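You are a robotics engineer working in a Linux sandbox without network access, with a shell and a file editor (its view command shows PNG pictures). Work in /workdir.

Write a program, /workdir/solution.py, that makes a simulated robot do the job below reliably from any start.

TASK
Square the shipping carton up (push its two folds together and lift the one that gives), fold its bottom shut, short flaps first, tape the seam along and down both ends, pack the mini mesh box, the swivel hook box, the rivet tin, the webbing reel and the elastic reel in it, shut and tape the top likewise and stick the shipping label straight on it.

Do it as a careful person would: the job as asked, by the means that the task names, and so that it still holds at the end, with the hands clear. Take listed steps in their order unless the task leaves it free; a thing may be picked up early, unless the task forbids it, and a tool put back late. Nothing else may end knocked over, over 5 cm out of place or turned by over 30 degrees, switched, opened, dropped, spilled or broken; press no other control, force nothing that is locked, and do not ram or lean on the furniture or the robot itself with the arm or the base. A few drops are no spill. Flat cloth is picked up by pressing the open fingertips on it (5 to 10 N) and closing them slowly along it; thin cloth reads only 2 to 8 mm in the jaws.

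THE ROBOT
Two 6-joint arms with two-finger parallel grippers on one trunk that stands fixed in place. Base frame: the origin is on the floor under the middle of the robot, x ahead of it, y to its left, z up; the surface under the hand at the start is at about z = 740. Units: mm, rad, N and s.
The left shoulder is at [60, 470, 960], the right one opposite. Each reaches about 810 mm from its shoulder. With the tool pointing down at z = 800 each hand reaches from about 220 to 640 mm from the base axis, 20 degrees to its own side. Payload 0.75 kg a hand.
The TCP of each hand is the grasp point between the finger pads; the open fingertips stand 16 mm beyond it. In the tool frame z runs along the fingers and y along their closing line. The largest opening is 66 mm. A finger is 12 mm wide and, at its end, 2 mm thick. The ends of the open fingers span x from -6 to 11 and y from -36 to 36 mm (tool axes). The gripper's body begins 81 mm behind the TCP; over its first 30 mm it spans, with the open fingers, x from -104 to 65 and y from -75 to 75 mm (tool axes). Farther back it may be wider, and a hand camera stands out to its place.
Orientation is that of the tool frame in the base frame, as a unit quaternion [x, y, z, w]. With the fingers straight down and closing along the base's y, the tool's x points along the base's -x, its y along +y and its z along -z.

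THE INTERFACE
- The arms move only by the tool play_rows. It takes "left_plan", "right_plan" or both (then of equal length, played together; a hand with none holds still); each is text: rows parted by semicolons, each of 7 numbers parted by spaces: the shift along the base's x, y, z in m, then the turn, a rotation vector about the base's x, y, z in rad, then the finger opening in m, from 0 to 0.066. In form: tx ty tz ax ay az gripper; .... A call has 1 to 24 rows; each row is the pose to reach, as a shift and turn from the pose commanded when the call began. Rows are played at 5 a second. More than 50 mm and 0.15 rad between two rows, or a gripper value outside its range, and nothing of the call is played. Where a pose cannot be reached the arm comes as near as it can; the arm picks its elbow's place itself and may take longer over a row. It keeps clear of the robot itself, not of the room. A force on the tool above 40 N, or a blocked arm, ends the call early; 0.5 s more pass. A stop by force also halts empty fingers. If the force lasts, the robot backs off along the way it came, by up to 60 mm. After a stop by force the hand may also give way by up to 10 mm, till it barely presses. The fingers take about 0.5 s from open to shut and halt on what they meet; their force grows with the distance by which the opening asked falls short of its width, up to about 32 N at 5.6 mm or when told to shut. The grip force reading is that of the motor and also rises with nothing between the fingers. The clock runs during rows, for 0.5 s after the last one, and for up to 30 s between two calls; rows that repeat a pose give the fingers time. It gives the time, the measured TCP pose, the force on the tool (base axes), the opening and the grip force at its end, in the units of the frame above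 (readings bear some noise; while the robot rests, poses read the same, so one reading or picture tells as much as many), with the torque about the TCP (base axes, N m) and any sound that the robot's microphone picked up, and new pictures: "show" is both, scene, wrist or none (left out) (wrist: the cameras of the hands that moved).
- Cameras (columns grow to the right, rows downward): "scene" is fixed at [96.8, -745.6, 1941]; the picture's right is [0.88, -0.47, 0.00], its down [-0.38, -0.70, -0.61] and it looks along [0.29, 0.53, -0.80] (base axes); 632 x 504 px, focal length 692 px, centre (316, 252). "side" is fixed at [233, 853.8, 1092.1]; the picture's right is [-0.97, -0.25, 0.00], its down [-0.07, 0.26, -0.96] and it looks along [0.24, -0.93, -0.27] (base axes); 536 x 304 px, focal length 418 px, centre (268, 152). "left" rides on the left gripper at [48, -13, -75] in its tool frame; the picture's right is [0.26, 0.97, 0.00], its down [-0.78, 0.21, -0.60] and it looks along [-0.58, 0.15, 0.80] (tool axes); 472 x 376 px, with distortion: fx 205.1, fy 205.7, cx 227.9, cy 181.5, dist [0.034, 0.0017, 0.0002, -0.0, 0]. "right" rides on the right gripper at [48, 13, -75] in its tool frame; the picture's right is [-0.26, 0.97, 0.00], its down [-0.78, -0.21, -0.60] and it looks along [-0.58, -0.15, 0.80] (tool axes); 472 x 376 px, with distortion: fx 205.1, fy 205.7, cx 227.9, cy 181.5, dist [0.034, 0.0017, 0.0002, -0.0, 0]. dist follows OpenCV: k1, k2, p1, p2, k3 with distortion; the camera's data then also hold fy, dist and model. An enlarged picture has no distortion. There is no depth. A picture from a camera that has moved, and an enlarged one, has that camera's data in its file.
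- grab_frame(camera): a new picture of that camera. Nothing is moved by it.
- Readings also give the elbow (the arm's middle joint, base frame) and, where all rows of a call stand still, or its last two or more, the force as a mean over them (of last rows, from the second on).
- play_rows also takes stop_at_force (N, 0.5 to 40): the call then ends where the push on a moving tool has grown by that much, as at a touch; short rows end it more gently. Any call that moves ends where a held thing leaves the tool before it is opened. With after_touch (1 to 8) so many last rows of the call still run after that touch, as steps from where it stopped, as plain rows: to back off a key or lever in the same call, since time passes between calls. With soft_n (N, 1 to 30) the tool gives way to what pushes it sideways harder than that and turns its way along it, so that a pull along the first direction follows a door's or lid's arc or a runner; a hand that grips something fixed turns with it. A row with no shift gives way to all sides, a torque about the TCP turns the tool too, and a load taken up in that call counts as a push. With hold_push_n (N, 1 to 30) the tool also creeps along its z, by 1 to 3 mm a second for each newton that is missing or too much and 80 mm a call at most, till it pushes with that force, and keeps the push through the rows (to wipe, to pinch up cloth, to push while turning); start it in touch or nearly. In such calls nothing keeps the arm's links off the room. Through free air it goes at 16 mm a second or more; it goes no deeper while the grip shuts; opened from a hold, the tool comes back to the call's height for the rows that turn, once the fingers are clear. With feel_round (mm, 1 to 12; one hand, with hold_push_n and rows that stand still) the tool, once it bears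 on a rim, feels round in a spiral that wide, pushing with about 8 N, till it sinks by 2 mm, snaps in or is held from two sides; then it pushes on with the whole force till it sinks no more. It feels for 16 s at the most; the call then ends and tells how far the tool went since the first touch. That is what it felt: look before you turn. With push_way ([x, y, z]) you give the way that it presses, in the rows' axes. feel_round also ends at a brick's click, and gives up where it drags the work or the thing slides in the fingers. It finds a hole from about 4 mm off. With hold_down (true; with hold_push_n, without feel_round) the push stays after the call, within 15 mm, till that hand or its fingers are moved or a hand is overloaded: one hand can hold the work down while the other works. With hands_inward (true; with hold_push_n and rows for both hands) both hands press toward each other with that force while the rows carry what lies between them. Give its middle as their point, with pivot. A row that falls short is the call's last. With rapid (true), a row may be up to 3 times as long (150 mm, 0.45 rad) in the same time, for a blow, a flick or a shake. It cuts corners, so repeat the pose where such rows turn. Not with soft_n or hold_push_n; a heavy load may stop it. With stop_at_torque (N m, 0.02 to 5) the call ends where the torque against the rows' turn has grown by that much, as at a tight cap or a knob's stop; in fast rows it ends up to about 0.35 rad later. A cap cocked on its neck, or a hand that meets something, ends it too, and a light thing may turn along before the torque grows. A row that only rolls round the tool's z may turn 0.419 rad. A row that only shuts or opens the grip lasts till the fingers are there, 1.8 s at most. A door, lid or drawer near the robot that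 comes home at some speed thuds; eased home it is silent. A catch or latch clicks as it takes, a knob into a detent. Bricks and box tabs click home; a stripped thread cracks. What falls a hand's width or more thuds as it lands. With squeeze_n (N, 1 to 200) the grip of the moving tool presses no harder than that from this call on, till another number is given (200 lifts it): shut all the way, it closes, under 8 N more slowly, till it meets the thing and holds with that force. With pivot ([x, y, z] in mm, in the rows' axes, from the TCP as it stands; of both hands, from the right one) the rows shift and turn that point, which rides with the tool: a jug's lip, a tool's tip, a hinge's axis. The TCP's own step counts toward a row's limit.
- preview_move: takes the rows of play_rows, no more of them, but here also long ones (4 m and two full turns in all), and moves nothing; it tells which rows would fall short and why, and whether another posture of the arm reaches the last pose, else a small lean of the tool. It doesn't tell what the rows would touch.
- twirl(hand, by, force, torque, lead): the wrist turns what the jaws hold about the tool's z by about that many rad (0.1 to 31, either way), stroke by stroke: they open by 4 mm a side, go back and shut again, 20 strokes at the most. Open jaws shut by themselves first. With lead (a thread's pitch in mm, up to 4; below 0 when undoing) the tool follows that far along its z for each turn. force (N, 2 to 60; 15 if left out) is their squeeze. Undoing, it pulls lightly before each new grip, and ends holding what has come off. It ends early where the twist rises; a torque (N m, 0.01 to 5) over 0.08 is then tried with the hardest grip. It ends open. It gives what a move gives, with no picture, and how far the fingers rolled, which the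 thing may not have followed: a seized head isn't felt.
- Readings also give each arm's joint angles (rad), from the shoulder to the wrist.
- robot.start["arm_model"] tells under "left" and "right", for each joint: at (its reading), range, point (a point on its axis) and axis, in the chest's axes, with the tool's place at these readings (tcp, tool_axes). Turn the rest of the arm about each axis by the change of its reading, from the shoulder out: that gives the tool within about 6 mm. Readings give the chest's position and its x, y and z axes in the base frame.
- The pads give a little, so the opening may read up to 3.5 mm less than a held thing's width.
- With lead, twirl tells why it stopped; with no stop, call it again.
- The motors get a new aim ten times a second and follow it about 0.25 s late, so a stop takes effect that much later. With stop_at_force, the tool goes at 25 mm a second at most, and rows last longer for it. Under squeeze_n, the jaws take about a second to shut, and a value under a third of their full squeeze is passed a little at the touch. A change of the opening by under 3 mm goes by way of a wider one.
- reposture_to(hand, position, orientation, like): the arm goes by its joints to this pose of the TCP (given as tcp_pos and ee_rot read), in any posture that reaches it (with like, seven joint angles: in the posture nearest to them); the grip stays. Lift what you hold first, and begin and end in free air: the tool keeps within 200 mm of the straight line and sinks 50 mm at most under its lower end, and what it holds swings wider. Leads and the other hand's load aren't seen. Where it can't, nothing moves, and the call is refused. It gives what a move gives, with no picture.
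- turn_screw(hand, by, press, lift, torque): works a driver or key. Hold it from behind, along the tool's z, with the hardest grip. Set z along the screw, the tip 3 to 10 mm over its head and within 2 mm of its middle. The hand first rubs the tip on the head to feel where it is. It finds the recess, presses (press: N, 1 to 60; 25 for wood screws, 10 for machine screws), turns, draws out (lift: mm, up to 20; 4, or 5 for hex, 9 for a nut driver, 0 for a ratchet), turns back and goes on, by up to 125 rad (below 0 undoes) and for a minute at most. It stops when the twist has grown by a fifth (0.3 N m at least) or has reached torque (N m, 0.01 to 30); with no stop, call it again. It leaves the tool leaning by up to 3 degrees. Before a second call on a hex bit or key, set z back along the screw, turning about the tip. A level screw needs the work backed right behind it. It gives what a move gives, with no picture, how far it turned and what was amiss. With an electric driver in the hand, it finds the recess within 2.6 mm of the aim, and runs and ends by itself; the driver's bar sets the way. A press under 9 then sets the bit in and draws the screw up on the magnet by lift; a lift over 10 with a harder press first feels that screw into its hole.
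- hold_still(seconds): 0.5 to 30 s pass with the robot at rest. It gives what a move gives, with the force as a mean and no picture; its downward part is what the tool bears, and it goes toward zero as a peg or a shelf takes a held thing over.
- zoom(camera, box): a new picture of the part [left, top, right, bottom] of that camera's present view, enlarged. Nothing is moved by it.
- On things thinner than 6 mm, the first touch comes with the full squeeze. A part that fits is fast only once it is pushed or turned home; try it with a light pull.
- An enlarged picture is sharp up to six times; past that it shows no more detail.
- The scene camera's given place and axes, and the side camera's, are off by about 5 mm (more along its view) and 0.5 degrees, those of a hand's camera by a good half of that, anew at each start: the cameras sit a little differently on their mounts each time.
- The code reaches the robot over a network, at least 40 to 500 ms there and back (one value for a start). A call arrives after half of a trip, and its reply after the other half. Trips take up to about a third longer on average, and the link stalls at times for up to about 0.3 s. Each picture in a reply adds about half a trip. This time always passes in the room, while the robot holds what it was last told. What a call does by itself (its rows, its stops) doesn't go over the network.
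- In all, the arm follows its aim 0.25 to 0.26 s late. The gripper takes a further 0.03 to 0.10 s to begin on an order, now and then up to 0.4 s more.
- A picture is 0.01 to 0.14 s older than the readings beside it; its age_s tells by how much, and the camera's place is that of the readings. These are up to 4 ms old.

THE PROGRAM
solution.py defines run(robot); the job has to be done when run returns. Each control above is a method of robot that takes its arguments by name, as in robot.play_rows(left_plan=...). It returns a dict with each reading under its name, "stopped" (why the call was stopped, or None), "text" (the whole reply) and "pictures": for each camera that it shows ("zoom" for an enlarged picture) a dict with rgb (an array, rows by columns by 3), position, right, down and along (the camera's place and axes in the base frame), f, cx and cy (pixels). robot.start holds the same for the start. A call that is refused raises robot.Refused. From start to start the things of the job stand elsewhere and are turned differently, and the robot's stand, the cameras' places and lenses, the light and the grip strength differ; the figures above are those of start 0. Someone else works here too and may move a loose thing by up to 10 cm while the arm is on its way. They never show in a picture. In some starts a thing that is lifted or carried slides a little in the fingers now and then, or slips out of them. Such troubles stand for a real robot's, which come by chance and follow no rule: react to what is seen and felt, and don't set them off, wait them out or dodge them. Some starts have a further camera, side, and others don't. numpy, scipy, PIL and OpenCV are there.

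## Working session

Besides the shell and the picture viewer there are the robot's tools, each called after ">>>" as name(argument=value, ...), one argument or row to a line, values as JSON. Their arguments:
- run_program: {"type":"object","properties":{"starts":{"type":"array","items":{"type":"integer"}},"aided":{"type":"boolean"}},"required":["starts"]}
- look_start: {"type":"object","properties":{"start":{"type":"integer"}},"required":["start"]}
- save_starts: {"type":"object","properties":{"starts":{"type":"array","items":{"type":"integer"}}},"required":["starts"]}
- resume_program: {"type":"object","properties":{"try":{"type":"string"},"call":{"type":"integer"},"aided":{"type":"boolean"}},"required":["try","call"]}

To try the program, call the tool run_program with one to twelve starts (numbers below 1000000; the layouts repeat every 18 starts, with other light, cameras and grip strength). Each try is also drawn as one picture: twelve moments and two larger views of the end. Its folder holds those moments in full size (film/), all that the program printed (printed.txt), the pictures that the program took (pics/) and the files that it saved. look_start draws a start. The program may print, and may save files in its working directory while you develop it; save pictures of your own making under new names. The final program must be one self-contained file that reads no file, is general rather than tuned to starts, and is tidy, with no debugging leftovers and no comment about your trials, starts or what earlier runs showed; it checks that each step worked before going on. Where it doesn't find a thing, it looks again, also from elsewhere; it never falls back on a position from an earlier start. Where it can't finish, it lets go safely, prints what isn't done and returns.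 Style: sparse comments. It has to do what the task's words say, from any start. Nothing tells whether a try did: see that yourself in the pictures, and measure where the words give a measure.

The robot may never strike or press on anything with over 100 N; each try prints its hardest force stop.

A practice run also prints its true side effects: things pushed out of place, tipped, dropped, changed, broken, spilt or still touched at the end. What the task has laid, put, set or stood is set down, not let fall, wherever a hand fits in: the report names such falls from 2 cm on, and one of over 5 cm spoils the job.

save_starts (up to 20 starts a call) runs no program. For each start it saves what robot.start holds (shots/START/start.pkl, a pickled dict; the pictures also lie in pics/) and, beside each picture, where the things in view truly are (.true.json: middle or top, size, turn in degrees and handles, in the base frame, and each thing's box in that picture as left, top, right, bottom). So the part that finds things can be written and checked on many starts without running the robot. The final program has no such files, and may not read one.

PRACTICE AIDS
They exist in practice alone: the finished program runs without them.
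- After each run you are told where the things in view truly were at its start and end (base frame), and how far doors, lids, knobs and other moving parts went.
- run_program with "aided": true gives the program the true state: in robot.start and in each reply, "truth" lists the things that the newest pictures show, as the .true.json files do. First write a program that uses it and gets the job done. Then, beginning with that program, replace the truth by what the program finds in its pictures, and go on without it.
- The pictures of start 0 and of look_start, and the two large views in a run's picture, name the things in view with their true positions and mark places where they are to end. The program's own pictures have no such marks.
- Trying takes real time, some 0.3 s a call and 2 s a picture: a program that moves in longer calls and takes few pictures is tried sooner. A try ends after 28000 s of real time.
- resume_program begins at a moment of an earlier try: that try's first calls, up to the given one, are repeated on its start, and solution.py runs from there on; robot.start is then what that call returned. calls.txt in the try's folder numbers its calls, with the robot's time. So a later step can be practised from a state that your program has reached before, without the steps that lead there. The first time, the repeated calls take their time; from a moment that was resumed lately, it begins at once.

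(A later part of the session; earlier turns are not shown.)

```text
truly, at the start (base frame, mm): shipping carton middle [405.0, 79.0, 742.0], turned -94.0 degrees; mini mesh box middle [651.0, 349.0, 762.0], turned -87.0 degrees; shipping carton inside top [360.0, 82.0, 828.0], turned -94.0 degrees; swivel hook box middle [563.0, 389.0, 757.0], turned -87.0 degrees; rivet tin middle [569.0, 287.0, 756.0], turned -87.0 degrees; webbing reel middle [476.0, 389.0, 759.0], turned -87.0 degrees; elastic reel middle [482.0, 289.0, 765.0], turned -87.0 degrees; shipping label middle [689.0, -343.0, 815.0], turned -91.0 degrees; shipping carton back bottom flap middle [299.0, -84.0, 752.0], turned to 0.0 degrees (shut 90.0, open 0.0); shipping carton right bottom flap middle [301.0, -119.0, 745.0], turned to -0.0 degrees (shut 90.0, open 0.0); shipping carton back wall middle [393.0, -90.0, 752.0], turned to 178.0 degrees (shut 90.0, open 0.0); shipping carton front bottom flap middle [311.0, 86.0, 742.0], turned to 0.0 degrees (shut 90.0, open 0.0); shipping carton right wall middle [391.0, -126.0, 745.0], turned to 2.0 degrees (shut 90.0, open 0.0); shipping carton left bottom flap middle [317.0, 120.0, 749.0], turned to 0.0 degrees (shut 90.0, open 0.0); shipping carton left wall middle [407.0, 114.0, 749.0], turned to 2.0 degrees (shut 90.0, open 0.0); shipping carton back top flap middle [487.0, -97.0, 752.0], turned to 0.0 degrees (shut 90.0, open 0.0)
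truly, at the end (base frame, mm): shipping carton middle [303.0, -72.0, 792.0], turned 144.0 degrees; mini mesh box middle [355.0, 1.0, 761.0], turned -127.0 degrees; shipping carton inside top [354.0, -1.0, 748.0], turned 144.0 degrees; swivel hook box middle [278.0, 37.0, 760.0], turned -123.0 degrees; rivet tin middle [413.0, -58.0, 759.0], turned 165.0 degrees; webbing reel middle [335.0, -26.0, 794.0], turned 143.0 degrees; elastic reel middle [373.0, 22.0, 800.0], turned 166.0 degrees; shipping label middle [326.0, -35.0, 847.0], turned 54.0 degrees; blue tape gun middle [421.0, -311.0, 769.0], turned -5.0 degrees; picking tray middle [564.0, 349.0, 746.0], turned -86.0 degrees; shipping carton left top flap middle [417.0, -47.0, 839.0], turned to 89.6 degrees (shut 90.0, open 0.0); shipping carton right top flap middle [289.0, 46.0, 839.0], turned to 89.6 degrees (shut 90.0, open 0.0); shipping carton front top flap middle [328.0, -37.0, 845.0], turned to 88.0 degrees (shut 90.0, open 0.0); shipping carton back top flap middle [378.0, 36.0, 845.0], turned to 87.9 degrees (shut 90.0, open 0.0); shipping carton back wall middle [403.0, 71.0, 792.0], turned to 90.7 degrees (shut 90.0, open 0.0); shipping carton left wall middle [452.0, -72.0, 792.0], turned to 89.3 degrees (shut 90.0, open 0.0)
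truly, parts that move: shipping carton back bottom flap turns from 90 (shut) to 0 (open) degrees: 0 at the start, -1.4 to 90.3 on the way, 90 at the end; shipping carton right bottom flap turns from 90 (shut) to 0 (open) degrees: -0 at the start, -0 to 141.1 on the way, 89.7 at the end; shipping carton back wall turns from 90 (shut) to 0 (open) degrees: 178 at the start, 45 to 178 on the way, 90.7 at the end; shipping carton front bottom flap turns from 90 (shut) to 0 (open) degrees: 0 at the start, -1.4 to 90.3 on the way, 90 at the end; shipping carton right wall turns from 90 (shut) to 0 (open) degrees: 2 at the start, 2 to 135 on the way, 89.3 at the end; shipping carton left bottom flap turns from 90 (shut) to 0 (open) degrees: 0 at the start, 0 to 145.8 on the way, 89.7 at the end; shipping carton left wall turns from 90 (shut) to 0 (open) degrees: 2 at the start, 2 to 135 on the way, 89.3 at the end; shipping carton back top flap turns from 90 (shut) to 0 (open) degrees: 0 at the start, -75.6 to 89.7 on the way, 87.9 at the end

start 45: the program ran to its end; ended at 1532 s after 947 calls; force stops 0; side effects: none; picture: runs/095_start45/film.png
truly, at the start (base frame, mm): shipping carton middle [473.0, 58.0, 742.0], turned -86.0 degrees; mini mesh box middle [523.0, 319.0, 762.0], turned -92.0 degrees; shipping carton inside top [428.0, 55.0, 828.0], turned -86.0 degrees; swivel hook box middle [440.0, 368.0, 757.0], turned -92.0 degrees; rivet tin middle [436.0, 266.0, 756.0], turned -92.0 degrees; webbing reel middle [354.0, 376.0, 759.0], turned -92.0 degrees; elastic reel middle [349.0, 276.0, 765.0], turned -92.0 degrees; shipping label middle [671.0, -377.0, 815.0], turned -62.0 degrees; picking tray middle [433.0, 323.0, 746.0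], turned -92.0 degrees; shipping carton back bottom flap middle [391.0, -118.0, 752.0], turned to 0.0 degrees (shut 90.0, open 0.0); shipping carton front bottom flap middle [379.0, 52.0, 742.0], turned to 0.0 degrees (shut 90.0, open 0.0); shipping carton right bottom flap middle [397.0, -153.0, 745.0], turned to -0.0 degrees (shut 90.0, open 0.0); shipping carton left bottom flap middle [380.0, 87.0, 749.0], turned to 0.0 degrees (shut 90.0, open 0.0); shipping carton back wall middle [484.0, -111.0, 752.0], turned to 178.0 degrees (shut 90.0, open 0.0); navy mesh sample middle [359.0, 705.0, 757.0]; shipping carton left wall middle [470.0, 93.0, 749.0], turned to 2.0 degrees (shut 90.0, open 0.0)
truly, at the end (base frame, mm): shipping carton middle [304.0, -84.0, 792.0], turned 146.0 degrees; mini mesh box middle [349.0, -8.0, 761.0], turned -125.0 degrees; shipping carton inside top [353.0, -12.0, 748.0], turned 146.0 degrees; swivel hook box middle [275.0, 24.0, 760.0], turned 60.0 degrees; rivet tin middle [412.0, -60.0, 759.0], turned 168.0 degrees; webbing reel middle [332.0, -38.0, 794.0], turned 146.0 degrees; elastic reel middle [367.0, 19.0, 800.0], turned 167.0 degrees; shipping label middle [325.0, -44.0, 845.0], turned 56.0 degrees; blue tape gun middle [434.0, -320.0, 769.0], turned 7.0 degrees; picking tray middle [438.0, 326.0, 746.0], turned -92.0 degrees; shipping carton front top flap middle [329.0, -48.0, 843.0], turned to 90.2 degrees (shut 90.0, open 0.0); shipping carton left top flap middle [417.0, -56.0, 839.0], turned to 89.9 degrees (shut 90.0, open 0.0); shipping carton back wall middle [400.0, 61.0, 792.0], turned to 90.8 degrees (shut 90.0, open 0.0); shipping carton back top flap middle [376.0, 25.0, 843.0], turned to 90.1 degrees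 (shut 90.0, open 0.0); shipping carton left wall middle [453.0, -80.0, 792.0], turned to 89.2 degrees (shut 90.0, open 0.0); shipping carton right wall middle [252.0, 57.0, 792.0], turned to 89.2 degrees (shut 90.0, open 0.0)
truly, parts that move: shipping carton back bottom flap turns from 90 (shut) to 0 (open) degrees: 0 at the start, -1.5 to 90.3 on the way, 90 at the end; shipping carton front bottom flap turns from 90 (shut) to 0 (open) degrees: 0 at the start, -1.4 to 90.3 on the way, 90 at the end; shipping carton right bottom flap turns from 90 (shut) to 0 (open) degrees: -0 at the start, -0 to 143.2 on the way, 89.7 at the end; shipping carton left bottom flap turns from 90 (shut) to 0 (open) degrees: 0 at the start, 0 to 146.1 on the way, 89.7 at the end; shipping carton back wall turns from 90 (shut) to 0 (open) degrees: 178 at the start, 45 to 178 on the way, 90.8 at the end; shipping carton left wall turns from 90 (shut) to 0 (open) degrees: 2 at the start, 2 to 135 on the way, 89.2 at the end; shipping carton left top flap turns from 90 (shut) to 0 (open) degrees: 0 at the start, 0 to 141.3 on the way, 89.9 at the end; shipping carton front top flap turns from 90 (shut) to 0 (open) degrees: 0 at the start, -76.4 to 90.3 on the way, 90.2 at the end

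start 46: the program ran to its end; ended at 1270 s after 970 calls; force stops 0; side effects: none; picture: runs/095_start46/film.png
truly, at the start (base frame, mm): shipping carton middle [385.0, 102.0, 742.0], turned -102.0 degrees; mini mesh box middle [605.0, 254.0, 762.0], turned 180.0 degrees; shipping carton inside top [341.0, 111.0, 828.0], turned -102.0 degrees; swivel hook box middle [650.0, 339.0, 757.0], turned 180.0 degrees; rivet tin middle [548.0, 339.0, 756.0], turned 180.0 degrees; webbing reel middle [655.0, 426.0, 759.0], turned 180.0 degrees; elastic reel middle [555.0, 426.0, 765.0], turned 180.0 degrees; shipping label middle [607.0, -333.0, 815.0], turned -76.0 degrees; shipping carton back wall middle [349.0, -64.0, 752.0], turned to 178.0 degrees (shut 90.0, open 0.0); shipping carton back bottom flap middle [258.0, -45.0, 752.0], turned to 0.0 degrees (shut 90.0, open 0.0); shipping carton right wall middle [342.0, -99.0, 745.0], turned to 2.0 degrees (shut 90.0, open 0.0); shipping carton back top flap middle [441.0, -84.0, 752.0], turned to 0.0 degrees (shut 90.0, open 0.0); shipping carton right bottom flap middle [254.0, -80.0, 745.0], turned to -0.0 degrees (shut 90.0, open 0.0); shipping carton right top flap middle [430.0, -117.0, 745.0], turned to -0.0 degrees (shut 90.0, open 0.0); shipping carton left wall middle [392.0, 136.0, 749.0], turned to 2.0 degrees (shut 90.0, open 0.0); shipping carton front bottom flap middle [293.0, 122.0, 742.0], turned to 0.0 degrees (shut 90.0, open 0.0)
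truly, at the end (base frame, mm): shipping carton middle [301.0, -75.0, 792.0], turned 145.0 degrees; mini mesh box middle [353.0, -5.0, 761.0], turned 54.0 degrees; shipping carton inside top [351.0, -4.0, 748.0], turned 145.0 degrees; swivel hook box middle [274.0, 34.0, 760.0], turned 58.0 degrees; rivet tin middle [415.0, -56.0, 759.0], turned 59.0 degrees; webbing reel middle [335.0, -29.0, 794.0], turned 53.0 degrees; elastic reel middle [371.0, 22.0, 800.0], turned 54.0 degrees; shipping label middle [326.0, -36.0, 845.0], turned 56.0 degrees; blue tape gun middle [353.0, -300.0, 769.0], turned -19.0 degrees; shipping carton left top flap middle [414.0, -49.0, 839.0], turned to 89.9 degrees (shut 90.0, open 0.0); shipping carton front top flap middle [326.0, -40.0, 843.0], turned to 90.2 degrees (shut 90.0, open 0.0); shipping carton right top flap middle [286.0, 42.0, 839.0], turned to 89.9 degrees (shut 90.0, open 0.0); shipping carton back top flap middle [374.0, 33.0, 843.0], turned to 90.1 degrees (shut 90.0, open 0.0); shipping carton back wall middle [399.0, 69.0, 792.0], turned to 90.8 degrees (shut 90.0, open 0.0); shipping carton left wall middle [450.0, -73.0, 792.0], turned to 89.2 degrees (shut 90.0, open 0.0); shipping carton right wall middle [250.0, 67.0, 792.0], turned to 89.2 degrees (shut 90.0, open 0.0)
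truly, parts that move: shipping carton back wall turns from 90 (shut) to 0 (open) degrees: 178 at the start, 45 to 178 on the way, 90.8 at the end; shipping carton back bottom flap turns from 90 (shut) to 0 (open) degrees: 0 at the start, -1.4 to 90.3 on the way, 90 at the end; shipping carton right wall turns from 90 (shut) to 0 (open) degrees: 2 at the start, 2 to 135 on the way, 89.2 at the end; shipping carton back top flap turns from 90 (shut) to 0 (open) degrees: 0 at the start, -76 to 90.3 on the way, 90.1 at the end; shipping carton right bottom flap turns from 90 (shut) to 0 (open) degrees: -0 at the start, -0 to 143.7 on the way, 89.7 at the end; shipping carton right top flap turns from 90 (shut) to 0 (open) degrees: -0 at the start, -0 to 139.3 on the way, 89.9 at the end; shipping carton left wall turns from 90 (shut) to 0 (open) degrees: 2 at the start, 2 to 135 on the way, 89.2 at the end; shipping carton front bottom flap turns from 90 (shut) to 0 (open) degrees: 0 at the start, -1.7 to 90.3 on the way, 90 at the end
```

```bash
cd /workdir; ls; ls -d */095* 2>/dev/null; cat lg.sh; wc -l src/*.py
```

```text
__pycache__
build.py
cal.py
cal2.py
cm.sh
dev.py
devsol.py
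dj.py
dry.py
dv.py
e1.py
e2.py
ed.py
fl.py
hand.py
last.sh
lay.py
lb.py
lg.sh
lib.py
mock.py
mont.py
old
pics
pk.py
pl.py
plan.py
pp.py
pr.sh
pr2.sh
resume.pkl
rs.sh
runs
rv.py
sh.py
shots
solution.py
sq.py
src
src_092
src_093
start0
state
sv.py
t.py
t1.py
t2.py
t3.py
t4.py
t5.py
t6.py
t7.py
t8.py
tp.py
v
vt.py
wp.py
runs/095_start19
runs/095_start21
runs/095_start29
runs/095_start31
runs/095_start32
runs/095_start35
runs/095_start36
runs/095_start38
runs/095_start40
runs/095_start42
runs/095_start45
runs/095_start46
#!/bin/bash
# lg.sh run [grep-pattern] [file]
cd /workdir; for d in runs/$1*; do echo "== $d"; grep -E "${2:-.}" $d/${3:-log}.txt | sed -E 's/\. / /g; s/\.\]/]/g; s/\[ +/[/g; s/ +/ /g' | cut -c1-${W:-400} | tail -${N:-80}; done
  226 src/a_geom.py
  292 src/b_motion.py
  129 src/c_shapes.py
  296 src/d_sight.py
   81 src/e_find.py
  518 src/f_carton.py
  221 src/g_tape.py
  233 src/h_pack.py
   15 src/z_run.py
 2011 total
```

```bash
cd /workdir; cat src/a_geom.py src/b_motion.py
```

```text
"""Squares a flat carton, tapes its bottom, packs it, tapes its top and labels it."""
import contextlib
import itertools

import cv2
import numpy as np
from scipy.optimize import least_squares
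from scipy.spatial import cKDTree
from scipy.spatial.transform import Rotation

TABLE = 740.
X, Y, Z = np.eye(3)
TIP = np.array([3., 0, 16])
rad, deg = np.radians, np.degrees
norm, inv = np.linalg.norm, np.linalg.inv


class Failed(Exception):
    pass


class Slipped(Failed):
    pass


# ---------------------------------------------------------------- geometry

def unit(v):
    return np.asarray(v, float) / norm(v)


def rot(v):
    return Rotation.from_rotvec(v).as_matrix()


def rotvec(R):
    return Rotation.from_matrix(R[:3, :3]).as_rotvec()


def Rx(a):
    c, s = np.cos(a), np.sin(a)
    return np.array([[1, 0, 0], [0, c, -s], [0, s, c]])


def Ry(a):
    c, s = np.cos(a), np.sin(a)
    return np.array([[c, 0, s], [0, 1, 0], [-s, 0, c]])


def Rz(a):
    c, s = np.cos(a), np.sin(a)
    return np.array([[c, -s, 0], [s, c, 0], [0, 0, 1]])


def wrap(a, period=2 * np.pi):
    return (a + period / 2) % period - period / 2


def pose(p=(0, 0, 0), R=np.eye(3)):
    T = np.eye(4)
    T[:3, :3], T[:3, 3] = R, p
    return T


def flat(x, y, yaw, z=TABLE):
    return pose([x, y, z], Rz(yaw))


def heading(T):
    return np.arctan2(T[1, 0], T[0, 0])


def apply(T, P):
    return np.asarray(P, float) @ T[:3, :3].T + T[:3, 3]


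def frame(z, y):
    z = unit(z)
    x = unit(np.cross(y, z))
    return np.column_stack([x, np.cross(z, x), z])


def lean(tilt, azimuth):
    """The downward direction, tilted toward an azimuth (degrees)."""
    return Rz(rad(azimuth)) @ Ry(-rad(tilt)) @ -Z


def camera_pose(picture):
    return pose(picture['position'], np.column_stack([picture[k] for k in ('right', 'down', 'along')]))


def tips(p, R):
    """Tool pose with the point between the fingertips at p."""
    return pose(np.asarray(p, float) - R @ TIP, R)


def touch(p, normal, along, closing):
    """Tool pose whose shut fingertips touch a surface at p."""
    R, normal = frame(along, closing), unit(normal)
    return tips(p + normal * (np.abs(normal @ R) @ [5, 2, 0]), R)


def shift(T, d):
    return pose(T[:3, 3] + d, T[:3, :3])


def up(T, z):
    return shift(T, Z * z)


def back(T, d):
    return shift(T, -d * T[:3, 2])


def apart(A, B):
    return norm(B[:3, 3] - A[:3, 3]), norm(rotvec(B[:3, :3] @ A[:3, :3].T))


def close(A, B, distance, angle):
    return np.all(np.array(apart(A, B)) < [distance, angle])


def blend(A, B, t):
    return pose(A[:3, 3] + t * (B[:3, 3] - A[:3, 3]), rot(t * rotvec(B[:3, :3] @ A[:3, :3].T)) @ A[:3, :3])


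def lattice(low, high, gap=30):
    axes = [np.linspace(a, b, 2 + int((b - a) / gap)) for a, b in zip(low, high)]
    return np.stack(np.meshgrid(*axes), -1).reshape(-1, 3)


# ---------------------------------------------------------------- kinematics

SIDE, OTHER = {'left': 1, 'right': -1}, {'left': 'right', 'right': 'left'}
LIMITS = np.array([[-3.05, 3.05], [-1.815, 1.22], [0.035, 3.107], [-3.05, 3.05], [-1.83, 2.2], [-3.05, 3.05]])
UPPER, FORE, HAND, CRANK = 305.9, 300., 200., 0.1974


def shoulder(h):
    return np.array([60, 470 * SIDE[h], 960.])


def links(h, q):
    """Elbow, wrist and tool pose at the joint angles q."""
    s = -SIDE[h]
    A = Rz(s * q[0])
    elbow = shoulder(h) + A @ Ry(q[1] + CRANK)[:, 2] * UPPER
    B = A @ Ry(q[1] + q[2])
    wrist = elbow + B[:, 2] * FORE
    R = B @ Rz(s * q[3]) @ Ry(q[4]) @ Rz(s * q[5])
    return elbow, wrist, pose(wrist + R[:, 2] * HAND, R)


def fk(h, q):
    return links(h, q)[2]


def ik(h, T, near=(0, 0, 0, 0, 1, 0)):
    s = -SIDE[h]
    d = T[:3, 3] - T[:3, 2] * HAND - shoulder(h)
    n = norm(d)
    if not 60 < n < UPPER + FORE - 1:
        return None
    turn, lean = np.arctan2(d[1], d[0]), np.arctan2(np.hypot(d[0], d[1]), d[2])
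    a = lean - np.arccos((UPPER ** 2 + n * n - FORE ** 2) / (2 * UPPER * n))
    f = lean + np.arccos((FORE ** 2 + n * n - UPPER ** 2) / (2 * FORE * n))
    M = (Rz(turn) @ Ry(f)).T @ T[:3, :3]
    both = [np.array([s * turn, a - CRANK, f - a + CRANK, s * np.arctan2(k * M[1, 2], k * M[0, 2]),
                      k * np.arccos(np.clip(M[2, 2], -1, 1)), s * np.arctan2(k * M[2, 1], -k * M[2, 0])]) for k in (1, -1)]
    return min(both, key=lambda q: np.abs(q - near)[3:5].sum())


def stretch(h, T):
    return norm(back(T, HAND)[:3, 3] - shoulder(h))


def drawn_in(h, T, reach=590):
    """The pose, brought a little nearer where the arm would be all but straight."""
    arm = back(T, HAND)[:3, 3] - shoulder(h)
    return shift(T, -unit(arm) * np.clip(norm(arm) - reach, 0, 30))


def ease(h, q):
    """How far a posture is from the joint limits, full stretch and a straight wrist (rad)."""
    if q is None:
        return -1.
    return min((q - LIMITS[:, 0]).min(), (LIMITS[:, 1] - q).min(), q[2] - CRANK - .2, abs(q[4]) - .15)


def trace(h, q, poses):
    """The last posture and the least ease on the straight way through these poses."""
    worst, last = 9., fk(h, q)
    for T in poses:
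        d, a = apart(last, T)
        n = int(max(d / 30, a / .12)) + 1
        for i in range(n):
            nxt = ik(h, blend(last, T, (i + 1) / n), q)
            if nxt is None or np.abs(nxt - q).max() > 1:
                return q, -1.
            q, worst = nxt, min(worst, ease(h, nxt))
        last = T
    return q, worst


def postures(h, poses):
    """Both wrist postures to begin this path in, each with the least ease along the path."""
    q = ik(h, poses[0])
    if q is None:
        return []
    return [(p, trace(h, p, poses)[1]) for p in (q, np.r_[q[:3], wrap(q[3] + np.pi), -q[4], wrap(q[5] + np.pi)])]


def comfort(h, poses):
    return max([e for q, e in postures(h, poses)], default=-1.)


def easiest(h, paths):
    """The first of these paths that the arm follows with ease, or else the least awkward one."""
    return max(paths, key=lambda path: min(comfort(h, path), .25) - max(0, max(stretch(h, T) for T in path) - 565) / 100)


def jacobian(h, q):
    """Shift (mm) and turn of the TCP for each joint's turn."""
    T = fk(h, q)
    moved = [fk(h, q + 1e-5 * e) for e in np.eye(6)]
    return np.array([np.r_[M[:3, 3] - T[:3, 3], rotvec(M @ inv(T))] for M in moved]).T / 1e-5


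# ---------------------------------------------------------------- motion

FINGER = np.array([(x, y, 16 - d) for d, *xs, t in ((0, -2, 8, 3), (25, -10, 14, 12), (50, -19, 21, 22), (70, -26, 27, 26))
                   for x in xs for y in (d / 14, t)], float)
PALM_PARTS = [lattice([-20, -76, -97], [20, 76, -71]), lattice([-35, -25, -200], [35, 25, -110]),
              lattice([-110, -26, -139], [-60, 26, -99]), lattice([46, -23, -87], [66, 23, -67])]
PALM = np.vstack(PALM_PARTS)
ROOM = dict(table=(pose([600, 0, 0]), [900, 1500, TABLE]), platform=(pose([-330, 0, 0]), [500, 900, 833]),
            leaflet=(pose([900, 0, 0]), [230, 300, 860]), leaflet_top=(pose([950, 0, 0]), [220, 300, 1020]))


def clearance(P, box):
    T, half = box
    return (np.abs((P - T[:3, 3]) @ T[:3, :3]) - half).max(1).min()


def friction(h, q):
    """How far each joint trails its command (rad)."""
    reach = norm((links(h, q)[1] - shoulder(h))[:2])
    return np.array([2.2, 1 + .029 * reach, 7, 3.5, 3.2, 2.4]) / 1000


def gravity(h, q):
    """How far each joint's load by the arm's weight is from a usual one (N m)."""
    elbow, wrist, T = links(h, q)
    out, hand = Rz(-SIDE[h] * q[0]) @ X, apply(T, [-12, 0, -110])
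    swing = np.cross(hand - wrist, -9 * Z)
    fore = (9 * hand + 3.5 * wrist - 12.5 * elbow) @ out
    pitch = T[:3, :3] @ Rz(SIDE[h] * q[5]) @ Y
    return np.array([0, fore + 21 * (elbow - shoulder(h)) @ out - 7000, fore - 3500,
                     -SIDE[h] * swing @ unit(wrist - elbow), swing @ pitch, 0]) / 1000


def give(h, q, force, at):
    """How far each joint yields while this point of the tool frame exerts the force (rad)."""
    if not np.any(force):
        return np.zeros(6)
    wrench = np.r_[force, np.cross(fk(h, q)[:3, :3] @ at, force)]
    return jacobian(h, q).T @ wrench / np.array([70, 250, 220, 55, 60, 10]) / 1000


def raised(h, q, z):
    """The posture with the tool this much higher, and drawn in where it would not reach."""
    T = up(fk(h, q), z)
    arm = back(T, HAND)[:3, 3] - shoulder(h)
    p = ik(h, shift(T, -unit(arm * [1, 1, 0]) * 1.2 * max(norm(arm) - 565, 0)), q)
    return p if ease(h, p) > 0 and np.abs(p - q).max() < 1.2 else None


def joined(stops):
    """Postures in small steps through these; the wrist passes its straight position with the forearm unrolled."""
    way = [stops[0]]
    for q in stops[1:]:
        p, legs = way[-1], [q]
        if p[4] * q[4] < 0:
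            legs = [p + t * (q - p) for t in (.4, .6)] + legs
            for leg, side in zip(legs, (p, q)):
                leg[3:] = 0, .35 * np.sign(side[4]), np.clip(leg[3] + leg[5], -3, 3)
            legs[1][5] = legs[0][5]
        for leg in legs:
            d = leg - way[-1]
            way += list(np.linspace(way[-1], leg, 2 + int(max(np.abs(d).max() / .13, np.abs(d[:3]).max() / .06)))[1:])
    return np.array(way)


class Arms:
    """Moves the hands by absolute poses and makes up for the joints' friction."""

    def __init__(self, robot):
        self.robot, self.last = robot, robot.start
        self.mount = {h: inv(fk(h, self.reading(h))) @ camera_pose(robot.start['pictures'][h]) for h in SIDE}
        self.grip = {h: min(66., self.width(h)) for h in SIDE}
        self.load, self.held, self.cmd, self.goal, self.drag, self.force = {}, {}, {}, {}, {}, {}
        self.holding = {}
        self.obstacles = dict(ROOM)
        for h in SIDE:
            self.carry(h)
        self.rest()

    def carry(self, h, weight=0., middle=(0, 0, 0), nose=(0, 0, 16), shape=np.zeros((0, 3))):
        """Notes what the hand holds: its weight, its middle, the point that it presses with and its shape (tool frame)."""
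        self.load[h], self.held[h] = (weight, middle, nose), shape

    def watch(self, h, name):
        """From now till the fingers are opened, moves raise Slipped where the thing leaves them."""
        self.holding[h] = name, self.width(h)

    def check_grips(self):
        stop = self.last['stopped'] or ''
        for h, (name, width) in list(self.holding.items()):
            if self.grip[h]:
                del self.holding[h]
            elif self.width(h) < width / 2 - 1 or 'held thing' in stop and h + ' hand' in stop:
                del self.holding[h]
                self.carry(h)
                self.rest([h])
                raise Slipped('the %s has slipped out of the hand' % name)

    def sag(self, h, q, force=0):
        weight, middle, nose = self.load[h]
        return give(h, q, weight * Z, middle) + give(h, q, force, nose)

    def rest(self, hands=SIDE):
        for h in hands:
            self.cmd[h], self.goal[h] = fk(h, self.reading(h)), self.tcp(h)
            self.drag[h], self.force[h] = np.zeros(6), np.zeros(3)

    def error(self, h, q):
        """How far the joints truly stand from their readings."""
        return np.zeros(6)

    def reading(self, h):
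        return np.delete(self.last[h + '_joint angles'], 2)

    def q(self, h):
        return self.reading(h) + self.error(h, self.reading(h))

    def tcp(self, h):
        return fk(h, self.q(h))

    def width(self, h):
        return self.last[h + '_grip_width']

    def play(self, rows, grips, piece=24, **options):
        fine, last, pace = [], self.cmd, 3 if options.get('rapid') else 1
        for row in rows:
            n = 1 + int(max(max(d / 48, a / .145) for d, a in (apart(last[h], T) for h, T in row.items())) / pace)
            fine += [{h: blend(last[h], T, (i + 1) / n) for h, T in row.items()} for i in range(n)]
            last = row
        for part in np.array_split(fine, (len(fine) - 1) // piece + 1):
            plans = {h + '_plan': ';'.join(' '.join('%.5f' % v for v in np.r_[
                (row[h][:3, 3] - self.cmd[h][:3, 3]) / 1000, rotvec(row[h] @ inv(self.cmd[h])), grips[h] / 1000])
                for row in part) for h in grips}
            self.last = self.robot.play_rows(**plans, **options)
            self.grip.update(grips)
            self.cmd = {**self.cmd, **part[-1]}
            if self.last['stopped']:
                self.rest()
            self.check_grips()
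            if self.last['stopped']:
                return False
        return True

    def move(self, left=None, right=None, gl=None, gr=None, fl=None, fr=None, step=40., turn=.13, hold=0, press=(),
             **options):
        """Goes through the poses given for each hand, with opening gl, gr and exerting the force fl, fr.
        The hands named in press are meant to end short of their poses."""
        paths, grips, forces = {}, {}, {}
        for h, T, g, f in (('left', left, gl, fl), ('right', right, gr, fr)):
            if T is not None or g is not None or f is not None:
                paths[h] = T if isinstance(T, list) else [self.goal[h] if T is None else T]
                grips[h] = self.grip[h] if g is None else g
                forces[h] = f if isinstance(f, list) else [self.force[h] if f is None else f * np.ones(3)]
        before = {h: self.reading(h) for h in paths}
        last = {h: (self.goal[h], self.force[h]) for h in paths}
        q = {h: ik(h, self.goal[h], before[h]) for h in paths}
        q = {h: before[h] if q[h] is None else q[h] for h in paths}
        drag, rows = dict(self.drag), []
        for k in range(max(map(len, [*paths.values(), *forces.values()]))):
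            nxt = {h: (paths[h][min(k, len(paths[h]) - 1)], forces[h][min(k, len(forces[h]) - 1)]) for h in paths}
            n = 1 + int(max(max(*np.divide(apart(last[h][0], nxt[h][0]), [step, turn]), norm(nxt[h][1] - last[h][1]) / 3)
                            for h in paths) - 1e-3)
            for t in np.arange(1, n + 1) / n:
                row = {}
                for h in paths:
                    new = ik(h, drawn_in(h, blend(last[h][0], nxt[h][0], t)), q[h])
                    if new is None or np.abs(new - q[h]).max() > 2 or np.abs(new - np.clip(new, *LIMITS.T)).max() > .05:
                        raise Failed('the %s hand cannot reach %s' % (h, nxt[h][0][:3, 3].round()))
                    drag[h] = np.clip(drag[h] + (new - q[h]) / .002, -1, 1)
                    load = self.sag(h, new, last[h][1] + t * (nxt[h][1] - last[h][1]))
                    q[h], row[h] = new, fk(h, new - self.error(h, new) + drag[h] * friction(h, new) + load)
                rows.append(row)
            last = nxt
        if not self.play(rows + rows[-1:] * hold, grips, **options):
            return False
        self.drag = drag
        for h in paths:
            self.goal[h], self.force[h] = last[h]
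            if h not in press and ('hold_push_n' in options or not self.force[h].any()):
                self.anchor(h, before[h])
        return True

    def go(self, h, path=None, grip=None, force=None, **options):
        return self.move(**{h: path, 'g' + h[0]: grip, 'f' + h[0]: force}, **options)

    def anchor(self, h, before):
        """Takes the commanded pose anew from the readings, as relative moves drift."""
        q = self.reading(h)
        band, sag, aim = friction(h, q), self.sag(h, q, self.force[h]), ik(h, self.cmd[h], q)
        drag = self.drag[h] if aim is None else np.clip((aim - sag - q) / band, -1, 1)
        slid = (np.abs(self.drag[h]) == 1) & (np.abs(q - before) > .004)
        self.drag[h] = np.where(slid, self.drag[h], drag)
        self.cmd[h], self.goal[h] = fk(h, q + self.drag[h] * band + sag), self.tcp(h)

    def settle(self, left=None, right=None, tol=1.8, tries=3, **options):
        for _ in range(tries):
            off = {h: T for h, T in (('left', left), ('right', right))
                   if T is not None and not close(T, self.tcp(h), tol, .02)}
            if not off or not self.move(**off, **options):
                break

    def body(self, h, q):
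        """Points on the hand, what it holds and the forearm."""
        elbow, wrist, T = links(h, q)
        fingers = np.vstack([(FINGER + Y * self.grip[h] / 2) * [1, s, 1] for s in (1, -1)])
        arm = np.linspace(elbow, wrist, 8)[:, None] + 28 * np.vstack([np.eye(3), -np.eye(3)])
        return np.vstack([apply(T, np.vstack([PALM, fingers, self.held[h]])), *arm])

    def room(self, h, q, other):
        P = self.body(h, q)
        return min(other.query(P, distance_upper_bound=60)[0].min() - 12, *(clearance(P, box) for box in self.obstacles.values()))

    def route(self, h, ends):
        """The shortest way to one of these postures that keeps clear of everything."""
        q0, other = self.q(h), cKDTree(self.body(OTHER[h], self.q(OTHER[h])))
        ways = []
        for q1 in ends:
            lifts = [[[]] + [[p] for p in (raised(h, q, z) for z in (50, 110, 190)) if p is not None] for q in (q0, q1)]
            vias = [[]] + [[np.r_[arm, (q0[3:] + q1[3:]) / 2]] for arm in ([.2, 0, 1.5], [.7, 0, 1.4], [.2, -.5, 2.1])]
            ways += [joined([q0, *a, *via, *b, q1]) for a in lifts[0] for b in lifts[1] for via in vias]
        best, most = None, -np.inf
        for way in sorted(ways, key=lambda w: np.abs(np.diff(w, axis=0) * [3, 3, 3, 1, 1, .5]).sum()):
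            rooms = [min(self.room(h, q, other), 25) for q in way[[0, -1]]]
            least = 0.
            for i in np.argsort(np.arange(len(way)) % 4, kind='stable'):
                need = min(25, rooms[0] + 6 * max(i - 1, 0), rooms[1] + 6 * max(len(way) - 2 - i, 0))
                least = min(least, self.room(h, way[i], other) - need)
                if least <= most:
                    break
            if least > most:
                best, most = way, least
            if most > -3:
                break
        if most < -20:
            raise Failed('the %s hand finds no free way' % h)
        return best

    def swing(self, h, T, then=(), grip=None):
        """Goes through free air to a pose, in a posture from which the poses in then can be followed."""
        if grip is not None and grip != self.grip[h]:
            self.go(h, grip=grip)
        options = postures(h, [T, *then])
        best = max([e for q, e in options], default=-1)
        if best < 0:
            raise Failed('the %s hand cannot reach %s' % (h, T[:3, 3].round()))
        for _ in range(3):
            way = self.route(h, [q for q, e in options if e >= min(best, .1)])
            if self.follow(h, way[1:]):
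                return
        raise Failed('the %s hand is held up on its way' % h)

    def follow(self, h, way):
        """Goes through these postures; where the wrist is almost straight, by its joints."""
        for straight, part in itertools.groupby(way, lambda q: abs(q[4]) < .36):
            part = list(part)
            if not straight:
                self.move(**{h: [fk(h, q) for q in part]}, step=48, turn=.14)
            elif not all(self.reposture(h, q) for q in part[::-8][::-1]):
                self.move(**{h: [fk(h, q) for q in part[::-3][::-1]]}, step=140, turn=.42, rapid=True)
            if self.last['stopped'] or np.abs(self.q(h) - part[-1]).max() > .3:
                self.rest([h])
                return False
        return True

    def reposture(self, h, q):
        q = q - self.error(h, q)
        try:
            self.last = self.robot.reposture_to(hand=h, position=fk(h, q)[:3, 3].tolist(), like=np.insert(q, 2, 0).tolist(),
                                                orientation=Rotation.from_matrix(fk(h, q)[:3, :3]).as_quat().tolist())
        except self.robot.Refused:
            return False
        self.rest([h])
        return True

    def viewpoint(self, h, target, azimuth, elevation, distance, twist=0):
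        """A free pose from which the hand's camera looks at the target about as asked (degrees)."""
        aim = self.mount[h][:3, :3] @ unit([0, -.3, 1])
        level = inv(frame(aim, Y))
        radial = deg(np.arctan2(*(target - shoulder(h))[1::-1]))
        other = cKDTree(self.body(OTHER[h], self.q(OTHER[h])))
        changes = itertools.product((0, .25, .5, .75, 1), (0, -10, 10, -20, 20, -30), (1, 1.15, .87, 1.3), (1, .5, 0))
        for k, e, d, t in sorted(changes, key=lambda c: 60 * c[0] + abs(c[1]) + 80 * abs(c[2] - 1) + 30 * (1 - c[3])):
            a = azimuth + k * wrap(radial - azimuth, 360)
            ray = lean(90 - elevation - e, a)
            R = rot(ray * rad(twist * t)) @ frame(ray, Rz(rad(a)) @ Y) @ level
            T = pose(target - ray * distance * d - R @ self.mount[h][:3, 3], R)
            for q, room in postures(h, [T]):
                if room > .15 and abs(q[3]) < 2 and stretch(h, T) < 570 and self.room(h, q, other) > 25:
                    return T
        raise Failed('the %s hand finds no place to look from' % h)
```

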